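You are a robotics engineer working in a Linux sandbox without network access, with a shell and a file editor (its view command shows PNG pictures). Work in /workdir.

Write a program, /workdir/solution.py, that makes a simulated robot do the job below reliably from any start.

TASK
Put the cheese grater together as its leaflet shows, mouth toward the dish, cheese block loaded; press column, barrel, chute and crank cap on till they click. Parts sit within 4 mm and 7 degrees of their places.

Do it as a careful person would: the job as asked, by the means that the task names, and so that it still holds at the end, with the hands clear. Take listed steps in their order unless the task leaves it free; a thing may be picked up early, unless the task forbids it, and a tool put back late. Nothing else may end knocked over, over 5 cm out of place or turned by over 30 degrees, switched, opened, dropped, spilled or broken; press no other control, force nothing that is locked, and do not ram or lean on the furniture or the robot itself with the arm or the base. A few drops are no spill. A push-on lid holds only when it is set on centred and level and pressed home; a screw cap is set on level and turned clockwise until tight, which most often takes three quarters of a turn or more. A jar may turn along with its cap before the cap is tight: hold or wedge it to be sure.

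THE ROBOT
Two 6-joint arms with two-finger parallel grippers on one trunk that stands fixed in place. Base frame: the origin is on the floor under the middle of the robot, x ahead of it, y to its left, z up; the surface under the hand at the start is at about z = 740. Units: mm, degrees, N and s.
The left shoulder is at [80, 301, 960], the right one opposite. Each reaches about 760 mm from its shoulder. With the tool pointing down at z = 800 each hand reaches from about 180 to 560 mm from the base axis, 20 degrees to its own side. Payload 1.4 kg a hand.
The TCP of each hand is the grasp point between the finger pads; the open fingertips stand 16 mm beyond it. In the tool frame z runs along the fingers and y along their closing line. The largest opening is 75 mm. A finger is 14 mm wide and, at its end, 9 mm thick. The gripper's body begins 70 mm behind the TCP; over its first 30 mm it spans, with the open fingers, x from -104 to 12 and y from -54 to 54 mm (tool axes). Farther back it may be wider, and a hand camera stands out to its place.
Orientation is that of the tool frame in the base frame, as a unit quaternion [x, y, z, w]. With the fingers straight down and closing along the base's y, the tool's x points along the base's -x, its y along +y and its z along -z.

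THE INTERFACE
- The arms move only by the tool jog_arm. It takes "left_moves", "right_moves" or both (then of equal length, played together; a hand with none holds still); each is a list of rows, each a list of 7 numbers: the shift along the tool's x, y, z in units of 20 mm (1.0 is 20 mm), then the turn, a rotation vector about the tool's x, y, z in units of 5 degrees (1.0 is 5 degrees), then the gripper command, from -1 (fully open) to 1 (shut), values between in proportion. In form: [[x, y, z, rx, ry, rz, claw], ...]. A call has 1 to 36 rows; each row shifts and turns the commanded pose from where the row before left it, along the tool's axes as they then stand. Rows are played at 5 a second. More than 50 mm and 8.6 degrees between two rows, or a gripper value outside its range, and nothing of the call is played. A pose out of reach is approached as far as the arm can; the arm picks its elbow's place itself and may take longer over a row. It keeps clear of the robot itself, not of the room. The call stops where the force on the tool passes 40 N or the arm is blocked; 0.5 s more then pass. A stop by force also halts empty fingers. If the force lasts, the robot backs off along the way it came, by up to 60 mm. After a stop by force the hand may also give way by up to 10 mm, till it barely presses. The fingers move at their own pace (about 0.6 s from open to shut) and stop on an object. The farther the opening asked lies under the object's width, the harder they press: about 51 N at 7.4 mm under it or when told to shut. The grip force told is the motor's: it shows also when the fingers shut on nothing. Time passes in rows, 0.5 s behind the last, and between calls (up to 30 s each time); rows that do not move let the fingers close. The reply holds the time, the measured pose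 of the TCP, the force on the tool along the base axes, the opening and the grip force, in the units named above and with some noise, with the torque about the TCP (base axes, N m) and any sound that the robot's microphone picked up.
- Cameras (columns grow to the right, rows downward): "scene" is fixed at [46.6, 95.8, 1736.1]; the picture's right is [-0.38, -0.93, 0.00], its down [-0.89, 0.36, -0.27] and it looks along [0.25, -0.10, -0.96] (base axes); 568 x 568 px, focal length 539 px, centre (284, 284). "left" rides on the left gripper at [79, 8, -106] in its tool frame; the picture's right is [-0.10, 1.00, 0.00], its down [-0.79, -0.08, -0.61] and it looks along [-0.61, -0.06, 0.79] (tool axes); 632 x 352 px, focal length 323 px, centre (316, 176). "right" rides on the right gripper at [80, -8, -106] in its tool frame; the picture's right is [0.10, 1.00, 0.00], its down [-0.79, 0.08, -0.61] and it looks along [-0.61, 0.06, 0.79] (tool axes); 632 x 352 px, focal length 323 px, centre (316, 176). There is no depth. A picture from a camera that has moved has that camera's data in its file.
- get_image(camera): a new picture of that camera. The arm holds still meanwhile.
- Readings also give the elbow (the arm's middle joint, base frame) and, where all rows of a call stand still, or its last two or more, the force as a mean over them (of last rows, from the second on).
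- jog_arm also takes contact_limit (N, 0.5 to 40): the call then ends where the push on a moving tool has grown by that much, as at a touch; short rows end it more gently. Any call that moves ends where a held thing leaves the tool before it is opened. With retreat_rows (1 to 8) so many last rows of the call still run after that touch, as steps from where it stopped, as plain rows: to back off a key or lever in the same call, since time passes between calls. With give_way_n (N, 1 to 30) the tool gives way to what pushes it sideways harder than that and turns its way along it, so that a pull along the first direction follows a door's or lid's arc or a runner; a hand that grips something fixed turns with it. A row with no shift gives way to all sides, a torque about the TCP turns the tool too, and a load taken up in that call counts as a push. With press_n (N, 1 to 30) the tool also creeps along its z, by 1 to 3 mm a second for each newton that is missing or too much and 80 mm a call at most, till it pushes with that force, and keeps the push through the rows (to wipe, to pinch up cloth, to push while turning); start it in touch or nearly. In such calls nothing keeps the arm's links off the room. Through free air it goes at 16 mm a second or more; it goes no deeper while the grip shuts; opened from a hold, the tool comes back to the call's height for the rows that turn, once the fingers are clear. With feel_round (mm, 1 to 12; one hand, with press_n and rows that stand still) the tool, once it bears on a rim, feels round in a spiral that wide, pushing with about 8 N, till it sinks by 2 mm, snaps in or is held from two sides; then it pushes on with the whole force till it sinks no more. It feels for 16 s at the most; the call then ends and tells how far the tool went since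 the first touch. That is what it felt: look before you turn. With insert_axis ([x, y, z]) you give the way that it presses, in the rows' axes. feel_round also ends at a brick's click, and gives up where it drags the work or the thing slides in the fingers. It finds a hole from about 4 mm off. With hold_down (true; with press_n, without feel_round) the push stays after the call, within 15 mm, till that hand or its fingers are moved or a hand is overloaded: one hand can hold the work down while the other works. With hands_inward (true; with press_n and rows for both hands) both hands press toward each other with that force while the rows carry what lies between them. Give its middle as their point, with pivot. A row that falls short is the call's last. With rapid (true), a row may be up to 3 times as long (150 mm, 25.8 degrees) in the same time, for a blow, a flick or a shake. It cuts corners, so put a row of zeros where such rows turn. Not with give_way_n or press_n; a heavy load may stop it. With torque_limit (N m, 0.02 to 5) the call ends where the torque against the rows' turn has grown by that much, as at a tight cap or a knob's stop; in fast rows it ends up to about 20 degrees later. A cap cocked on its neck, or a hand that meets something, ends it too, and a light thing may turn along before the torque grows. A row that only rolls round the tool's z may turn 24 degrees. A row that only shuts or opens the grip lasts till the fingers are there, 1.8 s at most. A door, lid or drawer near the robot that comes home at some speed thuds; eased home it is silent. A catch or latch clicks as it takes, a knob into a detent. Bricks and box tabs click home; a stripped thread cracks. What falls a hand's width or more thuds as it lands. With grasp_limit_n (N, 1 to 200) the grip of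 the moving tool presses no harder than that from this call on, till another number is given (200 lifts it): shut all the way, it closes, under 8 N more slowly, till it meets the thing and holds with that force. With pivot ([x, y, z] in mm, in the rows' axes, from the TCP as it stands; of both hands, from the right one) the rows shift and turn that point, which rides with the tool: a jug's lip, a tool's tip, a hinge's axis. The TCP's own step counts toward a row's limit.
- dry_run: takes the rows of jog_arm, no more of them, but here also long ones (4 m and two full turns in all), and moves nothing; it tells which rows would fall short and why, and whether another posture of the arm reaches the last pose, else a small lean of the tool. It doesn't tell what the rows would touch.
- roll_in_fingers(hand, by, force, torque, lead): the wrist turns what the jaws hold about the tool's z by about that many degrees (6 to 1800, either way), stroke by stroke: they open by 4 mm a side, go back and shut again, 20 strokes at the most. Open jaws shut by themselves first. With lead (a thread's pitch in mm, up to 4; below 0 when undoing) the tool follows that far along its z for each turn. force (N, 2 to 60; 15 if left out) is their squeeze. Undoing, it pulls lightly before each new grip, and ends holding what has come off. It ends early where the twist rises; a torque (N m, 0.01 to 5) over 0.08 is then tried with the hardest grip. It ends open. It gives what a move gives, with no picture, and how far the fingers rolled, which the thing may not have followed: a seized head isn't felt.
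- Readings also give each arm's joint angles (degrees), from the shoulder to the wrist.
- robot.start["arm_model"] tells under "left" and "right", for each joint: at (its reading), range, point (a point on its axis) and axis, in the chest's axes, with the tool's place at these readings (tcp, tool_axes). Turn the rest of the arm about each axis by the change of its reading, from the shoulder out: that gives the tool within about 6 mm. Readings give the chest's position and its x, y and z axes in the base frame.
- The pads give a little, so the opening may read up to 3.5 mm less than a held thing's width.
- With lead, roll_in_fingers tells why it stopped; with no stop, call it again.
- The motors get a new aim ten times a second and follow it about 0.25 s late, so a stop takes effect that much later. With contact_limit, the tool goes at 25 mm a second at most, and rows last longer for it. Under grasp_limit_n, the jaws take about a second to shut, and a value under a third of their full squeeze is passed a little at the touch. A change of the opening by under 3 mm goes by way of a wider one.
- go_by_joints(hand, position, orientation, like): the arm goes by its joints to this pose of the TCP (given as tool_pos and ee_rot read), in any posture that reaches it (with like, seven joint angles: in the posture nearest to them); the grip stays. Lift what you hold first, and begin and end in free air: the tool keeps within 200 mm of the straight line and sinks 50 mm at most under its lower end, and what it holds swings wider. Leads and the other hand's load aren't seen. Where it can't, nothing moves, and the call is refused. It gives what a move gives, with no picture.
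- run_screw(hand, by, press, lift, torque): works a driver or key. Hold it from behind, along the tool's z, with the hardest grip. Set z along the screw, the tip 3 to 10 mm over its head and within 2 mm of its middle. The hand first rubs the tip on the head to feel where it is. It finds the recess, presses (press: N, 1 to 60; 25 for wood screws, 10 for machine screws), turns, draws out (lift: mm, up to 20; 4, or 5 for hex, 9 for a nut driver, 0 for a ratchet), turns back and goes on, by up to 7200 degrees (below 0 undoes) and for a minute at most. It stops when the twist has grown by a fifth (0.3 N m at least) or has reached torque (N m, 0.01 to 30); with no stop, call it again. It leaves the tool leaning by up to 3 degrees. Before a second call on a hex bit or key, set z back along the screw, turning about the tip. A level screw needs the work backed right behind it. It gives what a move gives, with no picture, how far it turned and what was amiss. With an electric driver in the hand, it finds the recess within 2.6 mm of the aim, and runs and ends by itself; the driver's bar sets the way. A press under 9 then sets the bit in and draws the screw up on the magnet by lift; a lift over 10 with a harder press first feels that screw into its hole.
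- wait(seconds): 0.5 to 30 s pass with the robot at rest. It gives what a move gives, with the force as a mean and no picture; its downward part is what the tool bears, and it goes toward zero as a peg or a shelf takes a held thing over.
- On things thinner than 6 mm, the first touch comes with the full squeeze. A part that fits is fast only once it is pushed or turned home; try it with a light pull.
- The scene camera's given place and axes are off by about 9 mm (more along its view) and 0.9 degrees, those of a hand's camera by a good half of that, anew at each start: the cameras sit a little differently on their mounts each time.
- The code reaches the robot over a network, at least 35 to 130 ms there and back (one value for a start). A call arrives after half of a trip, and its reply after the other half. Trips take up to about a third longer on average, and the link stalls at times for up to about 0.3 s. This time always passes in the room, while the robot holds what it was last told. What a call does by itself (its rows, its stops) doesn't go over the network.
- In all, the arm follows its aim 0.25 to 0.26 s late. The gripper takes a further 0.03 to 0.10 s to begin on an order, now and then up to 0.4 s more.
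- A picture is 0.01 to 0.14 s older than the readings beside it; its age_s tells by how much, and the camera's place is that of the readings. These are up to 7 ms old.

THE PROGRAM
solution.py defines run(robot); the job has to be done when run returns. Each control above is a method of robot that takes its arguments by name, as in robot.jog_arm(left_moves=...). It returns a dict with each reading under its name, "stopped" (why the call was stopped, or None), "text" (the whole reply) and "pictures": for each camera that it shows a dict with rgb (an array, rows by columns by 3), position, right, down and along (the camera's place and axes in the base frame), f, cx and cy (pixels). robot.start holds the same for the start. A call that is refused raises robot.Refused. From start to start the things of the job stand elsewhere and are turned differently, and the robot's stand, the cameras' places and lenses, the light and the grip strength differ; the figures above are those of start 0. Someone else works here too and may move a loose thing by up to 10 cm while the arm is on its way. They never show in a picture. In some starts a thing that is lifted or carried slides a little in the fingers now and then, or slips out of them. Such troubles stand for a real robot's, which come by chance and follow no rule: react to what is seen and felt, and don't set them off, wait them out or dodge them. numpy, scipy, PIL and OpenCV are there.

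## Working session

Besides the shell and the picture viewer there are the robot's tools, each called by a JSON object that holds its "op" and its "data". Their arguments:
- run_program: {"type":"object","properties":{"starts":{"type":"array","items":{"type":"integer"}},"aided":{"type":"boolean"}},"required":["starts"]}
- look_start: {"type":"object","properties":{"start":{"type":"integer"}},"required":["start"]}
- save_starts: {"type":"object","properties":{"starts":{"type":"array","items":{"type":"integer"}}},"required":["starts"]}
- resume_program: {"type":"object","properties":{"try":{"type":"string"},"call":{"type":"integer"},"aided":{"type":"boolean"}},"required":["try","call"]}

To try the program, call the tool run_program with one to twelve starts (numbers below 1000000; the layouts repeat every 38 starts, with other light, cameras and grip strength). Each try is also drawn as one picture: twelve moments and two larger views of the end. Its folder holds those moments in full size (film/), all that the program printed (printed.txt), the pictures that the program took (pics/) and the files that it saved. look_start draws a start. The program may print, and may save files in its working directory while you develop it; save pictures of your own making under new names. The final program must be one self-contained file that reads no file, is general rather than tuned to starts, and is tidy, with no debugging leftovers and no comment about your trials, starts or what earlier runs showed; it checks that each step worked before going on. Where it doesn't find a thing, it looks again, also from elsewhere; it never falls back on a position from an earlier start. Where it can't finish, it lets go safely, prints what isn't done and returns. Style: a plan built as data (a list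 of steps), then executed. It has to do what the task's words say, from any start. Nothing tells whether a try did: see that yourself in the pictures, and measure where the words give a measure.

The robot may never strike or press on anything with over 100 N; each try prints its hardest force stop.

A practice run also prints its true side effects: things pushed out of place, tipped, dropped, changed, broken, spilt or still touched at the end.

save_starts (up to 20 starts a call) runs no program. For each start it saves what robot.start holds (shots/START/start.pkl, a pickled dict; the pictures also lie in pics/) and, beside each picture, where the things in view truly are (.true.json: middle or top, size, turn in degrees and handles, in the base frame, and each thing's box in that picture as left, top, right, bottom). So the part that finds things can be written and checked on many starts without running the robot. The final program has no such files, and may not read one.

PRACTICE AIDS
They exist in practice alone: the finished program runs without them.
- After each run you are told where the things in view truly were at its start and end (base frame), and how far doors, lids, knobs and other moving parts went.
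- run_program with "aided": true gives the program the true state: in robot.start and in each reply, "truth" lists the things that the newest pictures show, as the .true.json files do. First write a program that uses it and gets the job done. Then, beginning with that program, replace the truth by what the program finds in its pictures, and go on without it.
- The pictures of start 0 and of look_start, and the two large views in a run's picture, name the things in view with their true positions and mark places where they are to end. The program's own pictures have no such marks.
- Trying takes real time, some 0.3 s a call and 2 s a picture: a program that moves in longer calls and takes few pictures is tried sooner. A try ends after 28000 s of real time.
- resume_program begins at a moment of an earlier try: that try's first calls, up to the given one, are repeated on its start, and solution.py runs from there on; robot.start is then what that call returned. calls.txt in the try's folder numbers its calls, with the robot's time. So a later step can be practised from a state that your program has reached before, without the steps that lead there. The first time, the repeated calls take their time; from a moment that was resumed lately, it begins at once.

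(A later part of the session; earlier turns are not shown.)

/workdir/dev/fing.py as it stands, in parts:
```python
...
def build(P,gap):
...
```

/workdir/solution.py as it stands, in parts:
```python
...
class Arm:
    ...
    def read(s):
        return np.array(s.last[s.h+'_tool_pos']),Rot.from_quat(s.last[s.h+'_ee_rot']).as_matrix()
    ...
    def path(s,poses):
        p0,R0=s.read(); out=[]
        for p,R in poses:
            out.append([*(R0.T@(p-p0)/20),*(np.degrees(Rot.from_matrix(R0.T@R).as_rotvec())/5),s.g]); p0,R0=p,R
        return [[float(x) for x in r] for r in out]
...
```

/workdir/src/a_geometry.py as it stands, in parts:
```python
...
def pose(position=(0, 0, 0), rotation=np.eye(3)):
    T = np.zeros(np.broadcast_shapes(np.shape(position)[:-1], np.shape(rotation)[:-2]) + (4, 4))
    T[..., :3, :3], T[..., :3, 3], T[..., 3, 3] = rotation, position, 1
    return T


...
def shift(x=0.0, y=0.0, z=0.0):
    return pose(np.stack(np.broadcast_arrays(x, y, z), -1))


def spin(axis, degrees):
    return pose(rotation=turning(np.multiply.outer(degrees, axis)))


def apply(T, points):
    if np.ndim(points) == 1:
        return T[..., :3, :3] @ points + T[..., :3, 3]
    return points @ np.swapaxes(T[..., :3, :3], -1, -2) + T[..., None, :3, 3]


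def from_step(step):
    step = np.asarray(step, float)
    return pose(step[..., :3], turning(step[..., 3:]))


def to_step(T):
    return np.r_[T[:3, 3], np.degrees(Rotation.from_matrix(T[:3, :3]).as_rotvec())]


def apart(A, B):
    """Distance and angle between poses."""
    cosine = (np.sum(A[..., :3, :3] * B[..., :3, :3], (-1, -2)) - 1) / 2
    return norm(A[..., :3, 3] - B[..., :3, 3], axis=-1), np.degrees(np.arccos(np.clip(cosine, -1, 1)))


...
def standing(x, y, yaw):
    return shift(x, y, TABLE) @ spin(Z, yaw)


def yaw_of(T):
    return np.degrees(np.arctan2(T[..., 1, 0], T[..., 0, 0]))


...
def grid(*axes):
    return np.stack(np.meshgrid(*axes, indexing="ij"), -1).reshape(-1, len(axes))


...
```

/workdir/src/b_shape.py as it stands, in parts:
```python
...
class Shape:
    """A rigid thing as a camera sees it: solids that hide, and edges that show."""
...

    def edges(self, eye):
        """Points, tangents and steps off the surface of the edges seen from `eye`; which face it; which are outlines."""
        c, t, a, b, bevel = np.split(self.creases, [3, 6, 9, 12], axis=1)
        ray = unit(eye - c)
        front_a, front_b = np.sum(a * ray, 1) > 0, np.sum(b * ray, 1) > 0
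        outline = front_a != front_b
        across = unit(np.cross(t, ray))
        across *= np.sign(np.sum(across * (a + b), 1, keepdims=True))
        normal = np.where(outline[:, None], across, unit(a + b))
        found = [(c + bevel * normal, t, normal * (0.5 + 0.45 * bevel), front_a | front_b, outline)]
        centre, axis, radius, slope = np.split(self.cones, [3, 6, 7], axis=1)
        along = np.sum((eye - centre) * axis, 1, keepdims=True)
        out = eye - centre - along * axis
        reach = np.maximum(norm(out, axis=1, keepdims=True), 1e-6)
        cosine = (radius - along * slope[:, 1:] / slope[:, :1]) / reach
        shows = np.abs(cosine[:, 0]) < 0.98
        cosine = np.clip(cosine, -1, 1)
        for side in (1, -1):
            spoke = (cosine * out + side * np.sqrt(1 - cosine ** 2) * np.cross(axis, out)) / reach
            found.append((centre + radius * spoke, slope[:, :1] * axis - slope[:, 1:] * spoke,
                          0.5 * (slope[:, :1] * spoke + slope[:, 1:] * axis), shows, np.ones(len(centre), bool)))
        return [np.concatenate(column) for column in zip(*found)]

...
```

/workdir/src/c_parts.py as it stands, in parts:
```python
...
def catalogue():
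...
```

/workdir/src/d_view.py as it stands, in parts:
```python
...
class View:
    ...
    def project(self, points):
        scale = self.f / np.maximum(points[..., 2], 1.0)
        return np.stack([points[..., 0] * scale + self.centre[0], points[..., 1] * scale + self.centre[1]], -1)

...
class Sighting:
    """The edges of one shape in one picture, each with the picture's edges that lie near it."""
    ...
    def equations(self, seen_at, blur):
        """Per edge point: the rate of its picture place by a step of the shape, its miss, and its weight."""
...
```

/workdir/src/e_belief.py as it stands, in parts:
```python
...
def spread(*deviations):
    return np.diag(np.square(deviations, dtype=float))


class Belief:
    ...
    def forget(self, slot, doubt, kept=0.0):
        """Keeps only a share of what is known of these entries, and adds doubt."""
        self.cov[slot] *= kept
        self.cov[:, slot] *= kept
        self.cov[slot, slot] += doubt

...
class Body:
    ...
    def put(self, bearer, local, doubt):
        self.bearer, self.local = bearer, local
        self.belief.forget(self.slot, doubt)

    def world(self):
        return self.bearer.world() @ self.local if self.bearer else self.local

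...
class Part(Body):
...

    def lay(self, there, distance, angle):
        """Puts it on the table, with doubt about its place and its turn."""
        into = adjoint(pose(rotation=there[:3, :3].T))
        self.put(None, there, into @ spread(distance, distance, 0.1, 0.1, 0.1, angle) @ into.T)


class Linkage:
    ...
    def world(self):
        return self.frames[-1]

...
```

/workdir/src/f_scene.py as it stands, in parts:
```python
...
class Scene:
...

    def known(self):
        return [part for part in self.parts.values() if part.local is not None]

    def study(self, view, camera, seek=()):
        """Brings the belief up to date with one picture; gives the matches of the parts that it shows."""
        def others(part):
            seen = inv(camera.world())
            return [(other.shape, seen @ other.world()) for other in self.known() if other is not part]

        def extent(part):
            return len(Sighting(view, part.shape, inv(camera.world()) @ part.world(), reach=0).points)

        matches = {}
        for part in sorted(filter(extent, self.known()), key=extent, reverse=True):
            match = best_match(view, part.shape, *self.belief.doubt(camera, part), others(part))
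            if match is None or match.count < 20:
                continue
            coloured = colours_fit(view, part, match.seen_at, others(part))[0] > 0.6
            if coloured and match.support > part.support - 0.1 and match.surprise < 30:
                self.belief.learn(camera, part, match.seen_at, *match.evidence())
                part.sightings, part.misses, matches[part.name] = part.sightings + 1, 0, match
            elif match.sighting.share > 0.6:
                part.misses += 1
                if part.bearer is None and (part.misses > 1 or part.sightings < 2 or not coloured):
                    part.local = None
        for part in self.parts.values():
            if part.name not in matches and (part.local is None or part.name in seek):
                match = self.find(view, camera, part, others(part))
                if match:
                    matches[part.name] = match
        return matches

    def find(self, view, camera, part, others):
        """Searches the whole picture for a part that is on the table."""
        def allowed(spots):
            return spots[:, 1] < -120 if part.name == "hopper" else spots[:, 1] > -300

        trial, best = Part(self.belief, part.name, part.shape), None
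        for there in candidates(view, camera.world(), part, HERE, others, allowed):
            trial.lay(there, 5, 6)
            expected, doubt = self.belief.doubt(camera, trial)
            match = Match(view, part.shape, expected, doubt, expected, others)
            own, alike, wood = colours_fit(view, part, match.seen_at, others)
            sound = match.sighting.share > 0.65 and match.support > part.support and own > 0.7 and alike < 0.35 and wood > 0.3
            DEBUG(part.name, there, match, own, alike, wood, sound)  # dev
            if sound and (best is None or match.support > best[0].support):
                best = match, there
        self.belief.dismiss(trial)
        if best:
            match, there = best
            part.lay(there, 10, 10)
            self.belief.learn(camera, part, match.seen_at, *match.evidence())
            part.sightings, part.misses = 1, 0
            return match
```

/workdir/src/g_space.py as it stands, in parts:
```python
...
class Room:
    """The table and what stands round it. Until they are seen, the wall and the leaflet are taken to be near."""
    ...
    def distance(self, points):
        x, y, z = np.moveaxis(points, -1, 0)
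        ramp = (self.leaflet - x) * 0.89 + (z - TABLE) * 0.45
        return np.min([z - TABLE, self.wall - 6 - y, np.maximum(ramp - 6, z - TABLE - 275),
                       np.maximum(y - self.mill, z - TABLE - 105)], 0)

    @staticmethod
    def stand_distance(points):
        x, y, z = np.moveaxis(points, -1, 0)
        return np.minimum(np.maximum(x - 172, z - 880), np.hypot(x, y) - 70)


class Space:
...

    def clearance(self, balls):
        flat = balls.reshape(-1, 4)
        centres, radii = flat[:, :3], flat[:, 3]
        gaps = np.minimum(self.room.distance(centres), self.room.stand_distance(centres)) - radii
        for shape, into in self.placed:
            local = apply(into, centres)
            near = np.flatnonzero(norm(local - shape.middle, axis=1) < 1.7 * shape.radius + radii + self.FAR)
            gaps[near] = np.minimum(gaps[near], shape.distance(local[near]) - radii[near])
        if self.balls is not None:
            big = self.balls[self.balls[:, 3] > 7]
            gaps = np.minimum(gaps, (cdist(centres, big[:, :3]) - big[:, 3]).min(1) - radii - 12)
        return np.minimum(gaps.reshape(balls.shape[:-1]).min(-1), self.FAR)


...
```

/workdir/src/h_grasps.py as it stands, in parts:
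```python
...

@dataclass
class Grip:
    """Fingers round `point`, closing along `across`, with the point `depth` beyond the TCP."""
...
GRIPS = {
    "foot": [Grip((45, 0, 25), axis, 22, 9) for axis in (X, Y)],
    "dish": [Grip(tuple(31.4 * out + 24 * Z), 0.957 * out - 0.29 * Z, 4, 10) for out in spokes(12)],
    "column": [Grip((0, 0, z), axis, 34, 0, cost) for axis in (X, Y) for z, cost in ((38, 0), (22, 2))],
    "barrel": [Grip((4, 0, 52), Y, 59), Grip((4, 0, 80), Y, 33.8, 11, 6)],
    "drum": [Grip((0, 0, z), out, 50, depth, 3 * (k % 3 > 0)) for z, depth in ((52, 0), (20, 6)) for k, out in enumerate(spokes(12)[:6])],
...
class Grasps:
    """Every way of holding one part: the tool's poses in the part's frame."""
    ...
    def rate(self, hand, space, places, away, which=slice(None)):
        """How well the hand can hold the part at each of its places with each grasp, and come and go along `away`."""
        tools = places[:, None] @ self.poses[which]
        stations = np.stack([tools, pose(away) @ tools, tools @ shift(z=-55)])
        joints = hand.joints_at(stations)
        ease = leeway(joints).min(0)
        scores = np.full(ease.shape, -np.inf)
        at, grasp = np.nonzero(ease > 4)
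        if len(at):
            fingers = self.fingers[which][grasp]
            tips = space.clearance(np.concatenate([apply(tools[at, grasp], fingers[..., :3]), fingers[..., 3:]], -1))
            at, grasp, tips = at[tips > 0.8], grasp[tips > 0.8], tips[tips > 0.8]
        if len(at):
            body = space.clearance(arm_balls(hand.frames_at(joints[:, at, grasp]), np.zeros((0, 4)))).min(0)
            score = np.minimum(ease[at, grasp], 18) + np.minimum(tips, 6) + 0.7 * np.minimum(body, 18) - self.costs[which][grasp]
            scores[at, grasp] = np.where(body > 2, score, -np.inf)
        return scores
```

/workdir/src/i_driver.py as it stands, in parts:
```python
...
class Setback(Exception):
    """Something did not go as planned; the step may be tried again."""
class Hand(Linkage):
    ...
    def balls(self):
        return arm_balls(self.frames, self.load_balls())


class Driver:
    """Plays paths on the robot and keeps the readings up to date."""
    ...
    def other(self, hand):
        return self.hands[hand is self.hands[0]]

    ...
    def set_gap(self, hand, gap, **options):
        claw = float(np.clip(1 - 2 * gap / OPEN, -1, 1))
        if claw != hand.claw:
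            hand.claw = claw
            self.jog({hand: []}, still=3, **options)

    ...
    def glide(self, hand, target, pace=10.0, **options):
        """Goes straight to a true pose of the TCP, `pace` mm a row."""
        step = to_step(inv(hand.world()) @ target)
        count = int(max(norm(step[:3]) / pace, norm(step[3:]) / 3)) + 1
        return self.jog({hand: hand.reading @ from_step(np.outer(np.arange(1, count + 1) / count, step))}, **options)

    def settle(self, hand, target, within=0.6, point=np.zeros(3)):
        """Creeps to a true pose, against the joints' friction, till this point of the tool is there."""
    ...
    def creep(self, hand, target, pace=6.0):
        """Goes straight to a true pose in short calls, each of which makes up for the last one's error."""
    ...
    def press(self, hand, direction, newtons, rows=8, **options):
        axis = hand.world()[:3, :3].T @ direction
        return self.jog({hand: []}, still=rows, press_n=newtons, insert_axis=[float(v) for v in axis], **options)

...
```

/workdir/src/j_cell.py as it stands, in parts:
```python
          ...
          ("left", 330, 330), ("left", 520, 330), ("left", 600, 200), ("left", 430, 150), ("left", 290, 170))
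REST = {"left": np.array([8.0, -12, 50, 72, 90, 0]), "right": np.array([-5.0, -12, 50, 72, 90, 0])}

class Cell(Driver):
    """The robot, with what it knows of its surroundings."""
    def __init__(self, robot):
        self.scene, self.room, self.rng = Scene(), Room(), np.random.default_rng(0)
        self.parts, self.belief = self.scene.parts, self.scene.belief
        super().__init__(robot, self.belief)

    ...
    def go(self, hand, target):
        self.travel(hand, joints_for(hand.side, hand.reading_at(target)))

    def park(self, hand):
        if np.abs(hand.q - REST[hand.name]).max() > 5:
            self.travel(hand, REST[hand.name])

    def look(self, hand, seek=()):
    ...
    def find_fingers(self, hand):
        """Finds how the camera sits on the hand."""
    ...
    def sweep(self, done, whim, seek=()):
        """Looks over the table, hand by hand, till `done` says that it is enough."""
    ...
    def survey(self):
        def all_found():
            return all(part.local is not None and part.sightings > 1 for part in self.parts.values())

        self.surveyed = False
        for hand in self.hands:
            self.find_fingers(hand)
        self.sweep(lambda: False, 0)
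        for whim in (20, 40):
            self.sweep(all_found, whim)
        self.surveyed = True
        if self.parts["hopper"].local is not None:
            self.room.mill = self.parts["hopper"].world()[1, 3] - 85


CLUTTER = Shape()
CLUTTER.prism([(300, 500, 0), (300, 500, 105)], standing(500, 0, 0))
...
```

View /workdir/view/a.png

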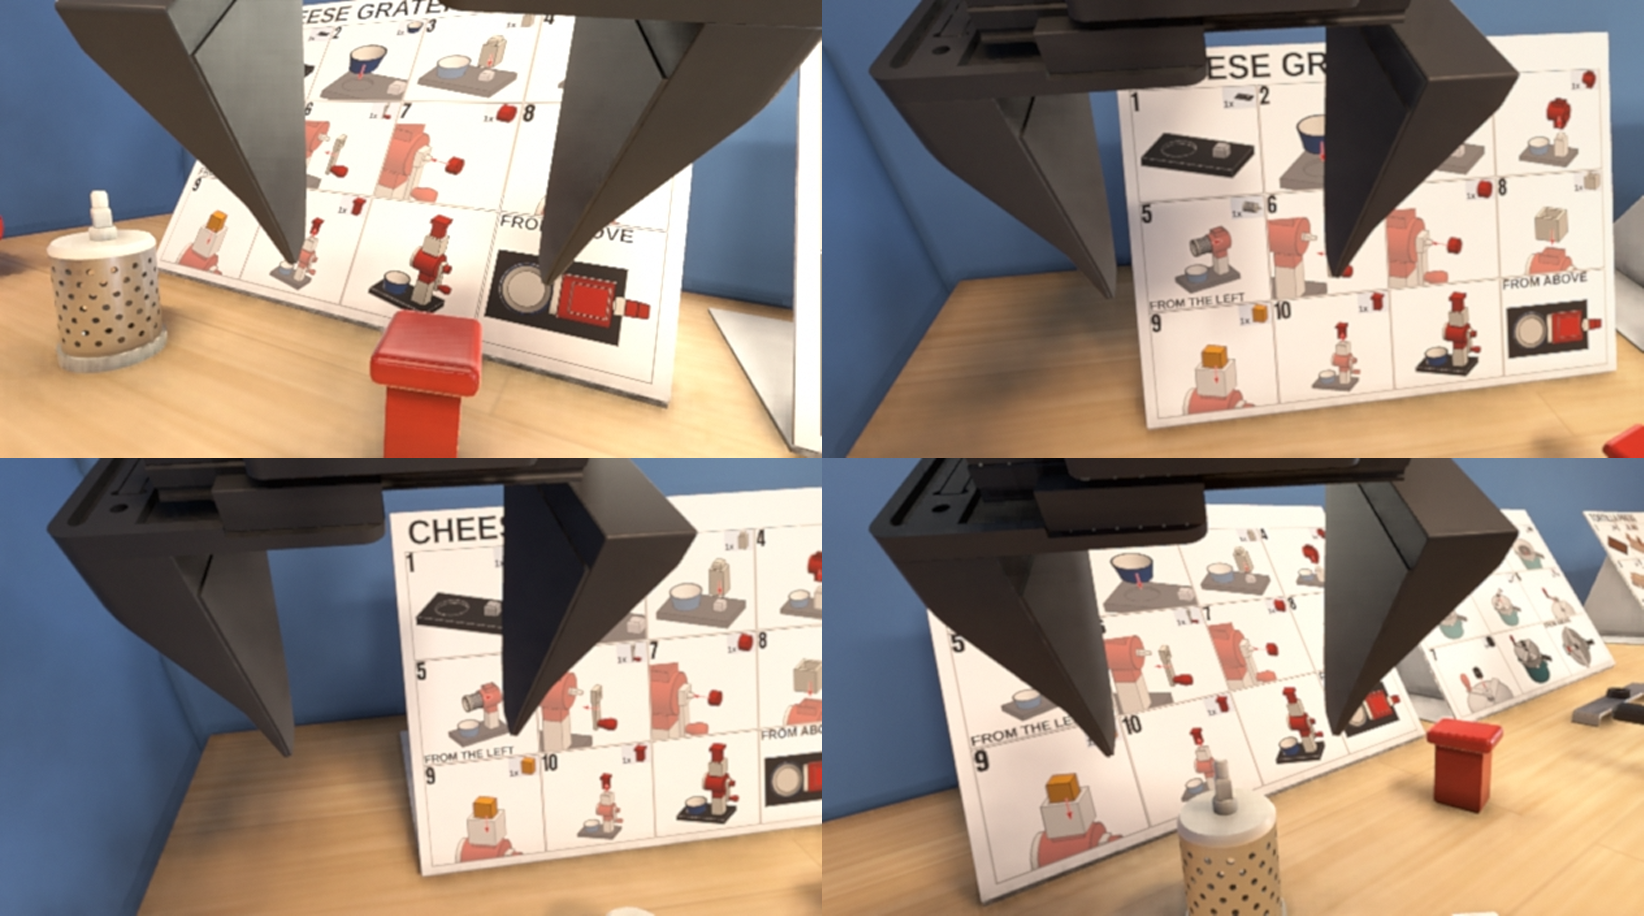

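```bash
cd /workdir; python - <<'E'
import re
def sub(f,a,b):
    s=open(f).read(); assert a in s,(f,a); open(f,'w').write(s.replace(a,b))
sub('src/j_cell.py','REST = {"left": np.array([8.0, -12, 50, 72, 90, 0]), "right": np.array([-5.0, -12, 50, 72, 90, 0])}','REST = np.array([0.0, -25, 102, 78, 90, 0])')
sub('src/j_cell.py','REST[hand.name]','REST')
sub('src/j_cell.py','''        self.parts, self.belief = self.scene.parts, self.scene.belief
''','''        self.parts, self.belief, self.surveyed = self.scene.parts, self.scene.belief, False
''')
sub('src/j_cell.py','''        self.surveyed = False
        for hand''','''        for hand''')
sub('src/j_cell.py','''            self.room.mill = self.parts["hopper"].world()[1, 3] - 85
''','''            self.room.mill = self.parts["hopper"].world()[1, 3] - 85
        places = [part.world()[:2, 3] for part in self.scene.known() if part.name != "hopper"]
        self.span = np.min(places, 0), np.max(places, 0)
''')
sub('src/g_space.py','''    def clearance(self, balls):
        flat = balls.reshape(-1, 4)
        centres, radii = flat[:, :3], flat[:, 3]
        gaps = np.minimum(self.room.distance(centres), self.room.stand_distance(centres)) - radii
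''','''    def clearance(self, balls, table=True):
        flat = balls.reshape(-1, 4)
        centres, radii = flat[:, :3], flat[:, 3]
        gaps = np.minimum(self.room.distance(centres), centres[:, 2] - TABLE if table else np.inf) - radii
''')
sub('src/g_space.py','''        return np.min([z - TABLE, self.wall - 6 - y, np.maximum(ramp - 6, z - TABLE - 275),
                       np.maximum(y - self.mill, z - TABLE - 105)], 0)

    @staticmethod
    def stand_distance(points):
        x, y, z = np.moveaxis(points, -1, 0)
        return np.minimum(np.maximum(x - 172, z - 880), np.hypot(x, y) - 70)
''','''        return np.min([self.wall - 6 - y, np.maximum(ramp - 6, z - TABLE - 275), np.maximum(y - self.mill, z - TABLE - 105),
                       np.maximum(x - 172, z - 880), np.hypot(x, y) - 70], 0)
''')
sub('src/f_scene.py','''            if part.name not in matches and (part.local is None or part.name in seek):
                match = self.find(view, camera, part, others(part))
''','''            if part.local is None or part.name in seek:
                to_beat = matches[part.name].support + 0.04 if part.name in matches else 0
                match = self.find(view, camera, part, others(part), to_beat)
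''')
sub('src/f_scene.py','def find(self, view, camera, part, others):','def find(self, view, camera, part, others, to_beat):')
sub('src/f_scene.py','''        if best:
''','''        if best and best[0].support > to_beat:
''')
sub('src/f_scene.py','''if part.local is not None]
''','''if part.known()]
''')
sub('src/e_belief.py','''    def lay(self, there, distance, angle):''','''    def known(self):
        return self.local is not None and (not isinstance(self.bearer, Part) or self.bearer.known())

    def lay(self, there, distance, angle):''')
sub('src/h_grasps.py','''tools @ shift(z=-55)])''','''tools @ shift(z=-HOVER)])''')
sub('src/h_grasps.py','''@dataclass
class Grip''','''HOVER = 55.0


@dataclass
class Grip''')
sub('src/b_shape.py','''    def edges(self, eye):''','''    def resting(self, turn):
        """The pose in which it lies on a level face, turned like this, with its middle over the origin."""
        corners = apply(turn, self.corners)
        return pose(-np.r_[apply(turn, self.middle)[:2], corners[:, 2].min()]) @ turn

    def edges(self, eye):''')
E
cat > src/k_planner.py <<'E'
# ---------------------------------------------------------------- choosing hands, grasps and stops

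@dataclass
class Move:
    """One carry: which hand takes the part how, and to which of its goals or to which stop on the table."""
    hand: Hand
    grasp: np.ndarray
    width: float
    gap: float
    score: float
    goal: int = None
    stop: np.ndarray = None


class Planner(Cell):
    STOP_COST = 7.0

    def __init__(self, robot):
        super().__init__(robot)
        self.grasps = {name: Grasps(self.parts[name]) for name in GRIPS}

    def stops(self, part, space):
        """Poses on the table, well apart from each other and from the other things, where the part may be put down."""
        rests = [HERE] + [part.shape.resting(spin(Y, 92.2))] * (part.name == "drum")
        spots = grid(*(np.arange(low, high + 1, 12) for low, high in zip(*self.span)), [TABLE + 8])
        radius = norm(part.shape.corners[:, :2], axis=1).max() if len(rests) == 1 else 50
        room = space.clearance(np.c_[spots, np.full(len(spots), radius)][:, None], table=False)
        chosen = []
        while room.max() > 8 and len(chosen) < 36:
            chosen.append(spots[room.argmax()])
            room[norm(spots - chosen[-1], axis=1) < 42] = 0
        yaws = np.arange(0, 360, 20) if part.period > 1 else np.arange(0, 360, 20)
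        return np.array([standing(x, y, yaw) @ rest for x, y, _ in chosen for rest in rests
                         for yaw in yaws if yaw < part.period or rest is not HERE]).reshape(-1, 4, 4)

    def choose(self, part, goals, away, costs=0.0):
        """The first carry on the best way of the part to one of these poses, if need be by way of the table."""
        grasps, space = self.grasps[part.name], self.space([part])

        def rate(places, away, which=slice(None)):
            return np.hstack([grasps.rate(hand, space, places, away, which) for hand in self.hands])

        def weaker(a, b):
            return 0.8 * np.minimum(a, b) + 0.1 * (a + b)

        taking, ending = rate(part.world()[None], 45 * Z)[0], rate(goals, away) - np.reshape(costs, (-1, 1))
        worth = ending.max(0)
        onward, stops = np.full((1, len(worth)), -np.inf), []
        if weaker(taking, worth).max() < worth.max() - self.STOP_COST:
            stops = self.stops(part, space)
        if len(stops):
            stopping = rate(stops, 45 * Z)
            for _ in range(2):
                onward = weaker(stopping, weaker(stopping, worth).max(1, keepdims=True)) - self.STOP_COST
                worth = np.maximum(worth, onward.max(0))
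        scores = weaker(taking, worth)
        best = scores.argmax()
        LOG("choose", self, part, taking, ending, stops, scores)  # dev
        if scores[best] == -np.inf:
            raise Setback(f"no grasp takes the {part.name} to its place")
        side, k = divmod(best, len(grasps.poses))
        move = Move(self.hands[side], grasps.poses[k], grasps.widths[k], grasps.gaps[k], scores[best])
        if ending[:, best].max() >= onward[:, best].max():
            move.goal = ending[:, best].argmax()
        else:
            move.stop = stops[onward[:, best].argmax()]
        return move
E
cat > src/l_skills.py <<'E'
# ---------------------------------------------------------------- handling the parts

class Fitter(Planner):
    def locate(self, part):
        """Searches for a part that is not where it was."""
        for whim in (0, 20, 40):
            self.sweep(part.known, whim)
        if not part.known():
            raise Setback(f"the {part.name} was not found")

    def pick(self, part, move):
        hand, planned = move.hand, part.world()

        def tool(back):
            return part.world() @ move.grasp @ shift(z=-back)

        self.park(self.other(hand))
        self.set_gap(hand, move.gap)
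        self.go(hand, tool(HOVER))
        for back, seek in ((24, [part.name]), (0, [])):
            if part.name not in self.look(hand, seek) or np.any(np.array(apart(planned, part.world())) > 12):
                self.glide(hand, hand.world() @ shift(z=-30))
                raise Setback(f"the {part.name} is not where it was")
            self.creep(hand, tool(back), 12 if back else 6)
            self.settle(hand, tool(back), 1.5 if back else 0.8)
        self.set_gap(hand, 0, grasp_limit_n=SQUEEZE.get(part.name, 200))
        if not -5 < hand.gap - move.width < 3:
            self.set_gap(hand, move.gap)
            self.glide(hand, hand.world() @ shift(z=-HOVER))
            raise Setback(f"the {part.name} was not caught")
        held = inv(hand.world()) @ part.world()
        hand.held = part
        part.put(hand, shift(y=-(held @ move.grasp)[1, 3]) @ held, spread(1, 1, 1, 1.5, 1.5, 1.5))
        self.glide(hand, pose(45 * Z) @ hand.world())
        self.inspect(hand)

    def inspect(self, hand):
        """Looks at what the hand holds, and at what lies beyond."""
        self.belief.forget(hand.held.slot, spread(0.5, 0.5, 0.5, 0.7, 0.7, 0.7), 1.0)
        return self.look(hand)

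    def release(self, move):
        hand = move.hand
        self.set_gap(hand, min(move.gap, move.width + 14))
        hand.held = None

    def set_down(self, part, move, there):
        hand = move.hand

        def tool(height):
            return pose(height * Z) @ there @ inv(part.local)

        self.go(hand, tool(45))
        self.inspect(hand)
        self.creep(hand, tool(6), 14)
        self.settle(hand, tool(4), 1.0)
        self.press(hand, -Z, 3, rows=4)
        self.release(move)
        part.lay(there, 3, 3)
        self.creep(hand, hand.world() @ shift(z=-HOVER), 14)
        self.look(hand, [part.name])

    def fetch(self, seat):
        """Gets the part into a hand, held so that it can go on its seat."""
        part, base = self.parts[seat.part], self.parts[seat.base]
        for _ in range(4):
            for needed in (base, part):
                self.locate(needed)
            goals = base.world() @ seat.variants(part)
            move = self.choose(part, goals, -seat.way * goals[0, :3, 2] * (seat.depth + 25))
            self.pick(part, move)
            if move.stop is None:
                return move
            self.set_down(part, move, move.stop)
        raise Setback(f"the {part.name} could not be taken the right way")

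    def fit(self, seat):
        move = self.fetch(seat)
        hand, part, base = move.hand, self.parts[seat.part], self.parts[seat.base]
        at = seat.variants(part)[move.goal]
        way = seat.way * (base.world() @ at)[:3, 2]

        def tool(short):
            return base.world() @ at @ shift(z=-seat.way * short) @ inv(part.local)

        def short():
            return -seat.way * (inv(base.world() @ at) @ part.world())[2, 3]

        self.go(hand, tool(seat.depth + 25))
        self.inspect(hand)
        self.creep(hand, tool(seat.depth + 8), 9)
        self.inspect(hand)
        self.creep(hand, tool(seat.depth + 3))
        self.settle(hand, tool(seat.depth + 3), 0.5, part.local[:3, 3])
        self.heard = ""
        for newtons in (4, 8, 15, 22, 30):
            if newtons <= seat.push and "click" not in self.heard:
                self.press(hand, way, newtons)
                LOG("press", self, hand, newtons, inv(base.world() @ at) @ part.world())  # dev
        self.release(move)
        part.put(base, at, spread(1, 1, 3, 1.5, 1.5, 3))
        self.creep(hand, hand.world() @ shift(z=-HOVER), 14)
        self.look(hand)
        LOG("seated", self, part, at)  # dev
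E
cat > src/z_main.py <<'E'
# ---------------------------------------------------------------- the job

@dataclass
class Seat:
    """A part goes to pose `at` on its base, along its own z (`way`), the last `depth` mm in touch, pushed with `push` N."""
    part: str
    base: str
    at: np.ndarray
    depth: float
    push: float
    way: int = -1

    def variants(self, part):
        return self.at @ spin(Z, np.arange(0, 360, max(part.period, 30)))


SQUEEZE = {"cheese": 15, "dish": 20}
PLAN = [
    Seat("dish", "foot", shift(-35.5, 0, 13.1), 4, 4),
    Seat("column", "foot", shift(45, 0, 17.1), 19, 30),
    Seat("barrel", "column", shift(-4, 0, 54), 15, 30),
]


def run(robot):
    fitter = Fitter(robot)
    fitter.survey()
    for seat in PLAN:
        fitter.fit(seat)
E
cat > dev/devlog.py <<'E'
# dev-only logging
import pickle, time, io, base64, traceback, zlib, re
np.set_printoptions(precision=1, suppress=True, linewidth=250)
_NAMES={'grater foot':'foot','cheese dish':'dish','grater column':'column','grater barrel':'barrel','grater drum':'drum','grater crank':'crank','crank cap':'cap','feed chute':'chute','cheese block':'cheese','cheese pusher':'pusher'}
_S=dict(calls=0,truth={},f=None,t=0,n=0)
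def P(*a):
    if _S['f'] is None: _S['f']=open('log.txt','w')
    print(f"[{_S['calls']} {_S['t']:.0f}s]",*a,file=_S['f'],flush=True)
def DEBUG(*a): pass
class Counting:
    def __init__(s,r): s.r=r; s.start=r.start; s.Refused=r.Refused
    def __getattr__(s,n):
        def f(**k):
            _S['calls']+=1
            out=getattr(s.r,n)(**k); _S['t']=out.get('time_s',_S['t'])
            tr=out.get('truth')
            if tr and n=='get_image':
                for t in (tr['things'] if isinstance(tr,dict) else tr):
                    if t['name'] in _NAMES: _S['truth'][_NAMES[t['name']]]=(_S['calls'],t)
            return out
        return f
def _fmt(T): return f"{T[:3,3]} yaw {yaw_of(T):.0f} tilt {np.degrees(np.arccos(np.clip(T[2,2],-1,1))):.0f}"
def _tr(n):
    if n not in _S['truth']: return ''
    c,t=_S['truth'][n]; return f"truth@{c} {t['centre']} yaw {t['yaw']} tilt {t['tilt']} z {t['foot_top_z']}"
def LOG(kind,c,*a):
    if kind=='jog':
        rows,opt,r=a
        for k,v in rows.items():
            h=c.hands[k.startswith('right')]; v=np.array(v); W=h.world()
            P(' jog',h.name[0],len(v),'sum',(v[:,:6].sum(0)*c.ROW),'at',W[:3,3],'F',h.force,'gap',h.gap,opt or '',r['stopped'] or '')
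        t=[l for l in r['text'].splitlines() if l and not re.match(r'(left|right|time|chest|truth)',l)]
        if t: P('   text:',' | '.join(t)[:400])
    elif kind=='look':
        h,view,m=a; seen=inv(h.camera.world())
        P('LOOK',h.name[0],' '.join(f'{n}:{x.support:.2f}/{x.count}/{x.surprise:.0f}' for n,x in m.items()),'| miss',[p.name for p in c.parts.values() if p.misses and p.known()],'lost',[p.name for p in c.parts.values() if not p.known()])
        if h.held: P('   held',to_step(h.held.local))
        im=cv2.resize(view.rgb[:,:,::-1],None,fx=2,fy=2,interpolation=cv2.INTER_CUBIC); kn=c.scene.known()
        for p in kn:
            at=seen@p.world(); s=Sighting(view,p.shape,at,[(o.shape,seen@o.world()) for o in kn if o is not p],reach=3)
            if not len(s.points): continue
            for q,w in zip(view.project(apply(at,s.points))*2+.5,s.equations(at,1.0)[2]):
                cv2.circle(im,(int(q[0]*16),int(q[1]*16)),14,((0,255,0) if p.name in m else (0,255,255)) if w>.3 else (255,0,255),-1,cv2.LINE_AA,4)
        cv2.imwrite(f"look_{_S['calls']:04d}.jpg",im,[cv2.IMWRITE_JPEG_QUALITY,85])
    elif kind=='fingers':
        h,m=a; P('fingers',h.name,m and round(m.support,2),h.camera.local[:3,3])
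    elif kind=='choose':
        p,taking,ending,stops,scores=a
        P('CHOOSE',p.name,_fmt(p.world()),_tr(p.name),f'take {taking.max():.0f} end {ending.max():.0f} direct {np.minimum(taking,ending.max(0)).max():.0f} stops {len(stops)} score {scores.max():.0f}')
    elif kind=='press':
        h,n,T=a; P('PRESS',n,to_step(T),'F',h.force,'heard',c.heard)
    elif kind=='seated':
        p,at=a; P('SEATED',p.name,to_step(inv(at)@p.local),_tr(p.name),'|',_tr(p.bearer.name))
    else: P(kind,*a)
class _Pk(pickle.Pickler):
    def persistent_id(s,o):
        if isinstance(o,type) and globals().get(o.__name__) is o and o.__module__==Shape.__module__: return ('class',o.__name__)
        if isinstance(o,(Counting,View,Grasps)): return ('none',)
        if isinstance(o,Shape): return ('none',)
    def reducer_override(s,o):
        if type(o).__module__==Shape.__module__ and not isinstance(o,type): return (object.__new__,(type(o),),o.__dict__)
        return NotImplemented
class _Un(pickle.Unpickler):
    def persistent_load(s,i): return globals()[i[1]] if i[0]=='class' else None
def CHECKPOINT(c,tag):
    b=io.BytesIO(); _Pk(b).dump((c,_S['calls'])); open(f"ck_{tag}.bin",'wb').write(zlib.compress(b.getvalue())); P('CHECKPOINT',tag)
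def RESTORE(robot,blob):
    c,_S['calls']=_Un(io.BytesIO(zlib.decompress(base64.b64decode(blob)))).load(); c.robot=robot; sh=catalogue()
    for n,p in c.parts.items(): p.shape=sh[n]; p.colours,p.mark,p.period,p.support=LOOKS[n]
    c.scene.square=sh['square']; c.grasps={n:Grasps(c.parts[n]) for n in GRIPS}
    return c
E
cat > build.py <<'E'
"""python build.py final | dev [devmain.py] [checkpoint.bin]"""
import sys,glob,base64
HEAD='''"""Puts the cheese grater together as its leaflet shows."""

from dataclasses import dataclass

import cv2
import numpy as np
from numpy.linalg import inv, norm
from scipy.linalg import block_diag
from scipy.spatial import ConvexHull
from scipy.spatial.distance import cdist
from scipy.spatial.transform import Rotation
'''
src='\n\n'.join([HEAD]+[open(f).read() for f in sorted(glob.glob('/workdir/src/[a-z]_*.py'))])
if sys.argv[1]=='final':
    src=''.join(l for l in src.splitlines(True) if not l.rstrip().endswith('# dev'))
else:
    src+='\n'+open('/workdir/dev/devlog.py').read()
    src+='\nBLOB=%r\n'%(base64.b64encode(open(sys.argv[3],'rb').read()).decode() if len(sys.argv)>3 else None)
    src+=open(sys.argv[2] if len(sys.argv)>2 else '/workdir/dev/main.py').read()
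compile(src,'solution.py','exec')
open('/workdir/solution.py','w').write(src)
print(len(src.splitlines()),'lines')
E
cat > dev/main.py <<'E'
def run(robot):
    robot=Counting(robot)
    try:
        f=Fitter(robot); f.survey()
        for p in f.scene.known(): P(p.name,_fmt(p.world()),p.sightings,_tr(p.name))
        P('room',f.room.wall,f.room.leaflet,f.room.mill)
        for seat in PLAN[:2]:
            CHECKPOINT(f,seat.part); f.fit(seat)
        CHECKPOINT(f,'end')
    except Exception: P(traceback.format_exc()); print(traceback.format_exc()[-600:])
E
python build.py dev
export OMP_NUM_THREADS=1 OPENBLAS_NUM_THREADS=1; cat > dev/fake.py <<'E'
# smoke test: kinematic fake robot, truth-seeded belief
import sys,os,pickle,json,time; sys.path.insert(0,'/workdir'); os.makedirs('/tmp/fk',exist_ok=True); os.chdir('/tmp/fk')
from solution import *
import solution
def true_pose(t): return standing(t['centre'][0],t['centre'][1],t['yaw'])
def layout(s):
    d=[t for c in ('scene','left','right') for t in json.load(open(f'/workdir/shots/{s}/pics/000_{c}.true.json'))['things']]
    T={solution._NAMES.get(t['name'],t['name']):true_pose(t) for t in d}; T['hopper']=T['mill hopper']@shift(-35); room=Room()
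    room.wall=T['hopper'][1,3]+708; room.leaflet=T['hopper'][0,3]+35+230; room.mill=T['hopper'][1,3]-80
    return {n:T[n] for n in LOOKS},room
class Fake:
    Refused=RuntimeError
    def __init__(s,k):
        s.start=pickle.load(open(f'/workdir/shots/{k}/start.pkl','rb')); s.r={k:v for k,v in s.start.items()}; s.r['text']=''; s.r['stopped']=None; s.width={}
    def jog_arm(s,**kw):
        for h in SIDES:
            if h+'_moves' in kw:
                T=pose(s.r[h+'_tool_pos'],Rotation.from_quat(s.r[h+'_ee_rot']).as_matrix()); assert 0<len(kw[h+'_moves'])<=36
                for row in kw[h+'_moves']:
                    st=np.array(row[:6])*Driver.ROW; assert norm(st[:3])<=50 and norm(st[3:])<=8.6,st
                    T=T@from_step(st)
                s.r[h+'_tool_pos']=list(T[:3,3]); s.r[h+'_ee_rot']=list(Rotation.from_matrix(T[:3,:3]).as_quat()); s.r[h+'_finger_gap']=max((1-row[6])*37.5,s.width.get(h,0))
        return s.r
    def get_image(s,camera): return s.r
def seeded(k):
    f=Fitter(Counting(Fake(k))); T,f.room=layout(k)
    for n,p in f.parts.items(): p.lay(T[n],1,1)
    f.surveyed=True; pl=[T[n][:2,3] for n in T if n!='hopper']; f.span=np.min(pl,0),np.max(pl,0)
    f.look=lambda hand,seek=():{n:None for n in f.parts}
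    pick=f.pick
    def p2(part,move): f.robot.r.width[move.hand.name]=move.width; pick(part,move); f.robot.r.width={}
    f.pick=p2
    return f
if __name__=='__main__':
    f=Fitter(Counting(Fake(0))); t=time.time(); f.look=lambda *a:{}; f.sweep(lambda:False,0); print('sweep',time.time()-t); f.find_fingers(f.hands[0]); Cell.look(f,f.hands[0])
    for k in (0,):
        f=seeded(k)
        for seat in PLAN: t=time.time(); f.fit(seat); print(seat.part,time.time()-t)
    CHECKPOINT(f,'x'); g=RESTORE(None,base64.b64encode(open('ck_x.bin','rb').read())); print(g.parts['column'].world(),os.path.getsize('ck_x.bin'))
E
timeout 300 python dev/fake.py; grep -v ' jog' /tmp/fk/log.txt | head -30; head -20 /tmp/fk/log.txt
```

```text
1574 lines
sweep 0.5611693859100342
dish 0.7221581935882568
column 0.5570638179779053
barrel 0.15964818000793457
[13 0s] fingers left 0.86 [  79.9    9.  -107.7]
[16 0s] fingers left 0.01 [  77.6    4.5 -109.9]
[19 0s] fingers left 0.13 [  77.6    4.5 -109.9]
[21 0s] LOOK l drum:0.63/364/5 dish:0.73/319/1 crank:0.64/188/0 cap:0.90/60/0 | miss [] lost ['foot', 'hopper', 'barrel', 'pusher', 'chute', 'column', 'cheese']
[21 0s] CHOOSE dish [391. 176. 740.] yaw 102 tilt 0  take 37 end 37 direct 37 stops 0 score 37
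[38 0s] PRESS 4 [-0. -0.  7.  0. -0. -0.] F [-0.1  1.4 -0.2] heard 
[43 0s] SEATED dish [ 0.  0.  0.  0.  0. -0.]  | 
[43 0s] CHOOSE column [254. 239. 740.] yaw 165 tilt 0  take 37 end 37 direct 37 stops 0 score 37
[60 0s] PRESS 4 [ 0. -0. 22. -0. -0. -0.] F [-0.1  1.4 -0.2] heard 
[61 0s] PRESS 8 [ 0. -0. 22. -0. -0. -0.] F [-0.1  1.4 -0.2] heard 
[62 0s] PRESS 15 [ 0. -0. 22. -0. -0. -0.] F [-0.1  1.4 -0.2] heard 
[63 0s] PRESS 22 [ 0. -0. 22. -0. -0. -0.] F [-0.1  1.4 -0.2] heard 
[64 0s] PRESS 30 [ 0. -0. 22. -0. -0. -0.] F [-0.1  1.4 -0.2] heard 
[69 0s] SEATED column [0. 0. 0. 0. 0. 0.]  | 
[69 0s] CHOOSE barrel [518. 299. 740.] yaw -96 tilt 0  take 37 end 37 direct 36 stops 0 score 36
[86 0s] PRESS 4 [ 0. -0. 18. -0. -0. -0.] F [-0.1  1.4 -0.2] heard 
[87 0s] PRESS 8 [ 0. -0. 18. -0. -0. -0.] F [-0.1  1.4 -0.2] heard 
[88 0s] PRESS 15 [ 0. -0. 18. -0. -0. -0.] F [-0.1  1.4 -0.2] heard 
[89 0s] PRESS 22 [ 0. -0. 18. -0. -0. -0.] F [-0.1  1.4 -0.2] heard 
[90 0s] PRESS 30 [ 0. -0. 18. -0. -0. -0.] F [-0.1  1.4 -0.2] heard 
[95 0s] SEATED barrel [0. 0. 0. 0. 0. 0.]  | 
[1 0s]  jog l 8 sum [  75.9  -23.3 -134.     0.2  -24.5   -0.8] at [ 252.9  300.  1076.5] F [-0.1  1.4 -0.2] gap 75.0  
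[2 0s]  jog r 10 sum [-18.2 218.5  -8.6  -0.5  -0.5 -32.8] at [ 268.3 -177.6  968.4] F [ 1.3 -0.1 -0.7] gap 75.0  
[3 0s]  jog r 8 sum [-128.   -66.6   26.5    1.1  -10.    11.9] at [ 413.3 -177.3  950.5] F [ 1.3 -0.1 -0.7] gap 75.0  
[4 0s]  jog r 8 sum [-76.6 109.4  42.3  -3.9 -10.2 -14.2] at [440.2 -42.9 927.4] F [ 1.3 -0.1 -0.7] gap 75.0  
[5 0s]  jog r 8 sum [ 92.7 115.9 -60.6  -3.1  19.8 -16.2] at [288.1 -24.7 968.5] F [ 1.3 -0.1 -0.7] gap 75.0  
[6 0s]  jog r 13 sum [ 156.1 -236.9 -142.1   11.7  -24.7   49.8] at [ 252.9 -300.  1076.5] F [ 1.3 -0.1 -0.7] gap 75.0  
[7 0s]  jog l 11 sum [ 19.4  -1.4 111.4  -8.2  22.8 -36.7] at [265.  289.5 966.5] F [-0.1  1.4 -0.2] gap 75.0  
[8 0s]  jog l 12 sum [-136.1   -1.3   30.5    2.6   -9.5   32.6] at [404.  328.9 949.2] F [-0.1  1.4 -0.2] gap 75.0  
[9 0s]  jog l 8 sum [-86.7 -99.5  14.4   2.6  -0.3  14. ] at [487.7 227.4 949.2] F [-0.1  1.4 -0.2] gap 75.0  
[10 0s]  jog l 8 sum [108.8 -74.7 -29.1   1.1   9.9  11.5] at [361.3 184.8 967.5] F [-0.1  1.4 -0.2] gap 75.0  
[11 0s]  jog l 8 sum [134.9 -31.5  -0.1   0.1   0.2   7.4] at [226.  213.6 967.5] F [-0.1  1.4 -0.2] gap 75.0  
[12 0s]  jog l 1 sum [ 0.  0.  0.  0. -0.  0.] at [226.  213.6 967.5] F [-0.1  1.4 -0.2] gap 75.0  
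[13 0s] fingers left 0.86 [  79.9    9.  -107.7]
[14 0s]  jog l 3 sum [ 0.  0.  0.  0. -0.  0.] at [226.  213.6 967.5] F [-0.1  1.4 -0.2] gap 30.0  
[15 0s]  jog l 1 sum [ 0.  0.  0. -0. -0.  0.] at [226.  213.6 967.5] F [-0.1  1.4 -0.2] gap 30.0  
[16 0s] fingers left 0.01 [  77.6    4.5 -109.9]
[17 0s]  jog l 3 sum [ 0.  0.  0. -0. -0.  0.] at [226.  213.6 967.5] F [-0.1  1.4 -0.2] gap 0.0  
[18 0s]  jog l 1 sum [ 0.  0.  0. -0.  0.  0.] at [226.  213.6 967.5] F [-0.1  1.4 -0.2] gap 0.0  
[19 0s] fingers left 0.13 [  77.6    4.5 -109.9]
[20 0s]  jog l 1 sum [ 0.  0.  0. -0.  0.  0.] at [226.  213.6 967.5] F [-0.1  1.4 -0.2] gap 0.0  Traceback (most recent call last):
  File "/workdir/dev/fake.py", line 39, in <module>
    CHECKPOINT(f,'x'); g=RESTORE(None,base64.b64encode(open('ck_x.bin','rb').read())); print(g.parts['column'].world(),os.path.getsize('ck_x.bin'))
    ~~~~~~~~~~^^^^^^^
  File "/workdir/solution.py", line 1557, in CHECKPOINT
    b=io.BytesIO(); _Pk(b).dump((c,_S['calls'])); open(f"ck_{tag}.bin",'wb').write(zlib.compress(b.getvalue())); P('CHECKPOINT',tag)
                    ~~~~~~~~~~~^^^^^^^^^^^^^^^^^
AttributeError: Can't get local object 'seeded.<locals>.<lambda>'
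```

```bash
cd /workdir; export OMP_NUM_THREADS=1 OPENBLAS_NUM_THREADS=1; sed -i "s/    CHECKPOINT(f,'x');/    del f.look,f.pick; CHECKPOINT(f,'x');/" dev/fake.py; timeout 300 python dev/fake.py | tail -5
```

```text
barrel 0.16147184371948242
[[  1.    0.    0.  272. ]
 [  0.    1.    0.   56. ]
 [  0.    0.    1.  757.1]
 [  0.    0.    0.    1. ]] 4570
```

{"op": "run_program", "data": {"starts": [0], "aided": true}}

```text
start 0: the program ran to its end; ended at 221 s after 183 calls; force stops 0; side effects: none; picture: runs/009_start0/film.png
truly, at the start (base frame, mm): grater foot middle [272.0, 101.0, 758.0], turned -90.0 degrees; cheese dish middle [391.0, 176.0, 757.0], turned 102.0 degrees; grater drum middle [517.0, 74.0, 788.0], turned -111.0 degrees; grater crank middle [414.0, -1.0, 759.0], turned 148.0 degrees; cheese block middle [311.0, -155.0, 758.0], turned 77.0 degrees; cheese pusher middle [517.0, -130.0, 771.0], turned 15.0 degrees; grater column middle [254.0, 239.0, 774.0], turned 165.0 degrees; grater barrel middle [518.0, 299.0, 783.0], turned -96.0 degrees; crank cap middle [410.0, 351.0, 747.0], turned 65.0 degrees; feed chute middle [293.0, -88.0, 761.0], turned 164.0 degrees; cast iron pot middle [335.0, -485.0, 778.0], turned -90.0 degrees; mill hopper middle [365.0, -280.0, 770.0], turned 0.0 degrees; cross bar middle [530.0, -460.0, 751.0], turned -180.0 degrees; sieve disc middle [300.0, -665.0, 751.0], turned 90.0 degrees; mill paddle middle [435.0, -670.0, 786.0], turned 120.0 degrees; mill crank middle [535.0, -641.0, 760.0], turned -90.0 degrees
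truly, at the end (base frame, mm): grater foot middle [272.0, 101.0, 758.0], turned -90.0 degrees; cheese dish middle [271.0, 136.0, 770.0], turned 74.0 degrees; grater drum middle [517.0, 74.0, 788.0], turned -111.0 degrees; grater crank middle [414.0, -1.0, 759.0], turned 148.0 degrees; cheese block middle [311.0, -155.0, 758.0], turned 77.0 degrees; cheese pusher middle [517.0, -130.0, 771.0], turned 15.0 degrees; grater column middle [272.0, 56.0, 793.0], turned 0.0 degrees; grater barrel middle [518.0, 299.0, 783.0], turned -96.0 degrees; crank cap middle [410.0, 351.0, 747.0], turned 65.0 degrees; feed chute middle [293.0, -88.0, 761.0], turned 164.0 degrees; mill hopper middle [365.0, -280.0, 770.0], turned 0.0 degrees; cast iron pot middle [335.0, -485.0, 778.0], turned -90.0 degrees; cheese grater leaflet middle [714.0, -17.0, 873.0], turned -90.0 degrees
```

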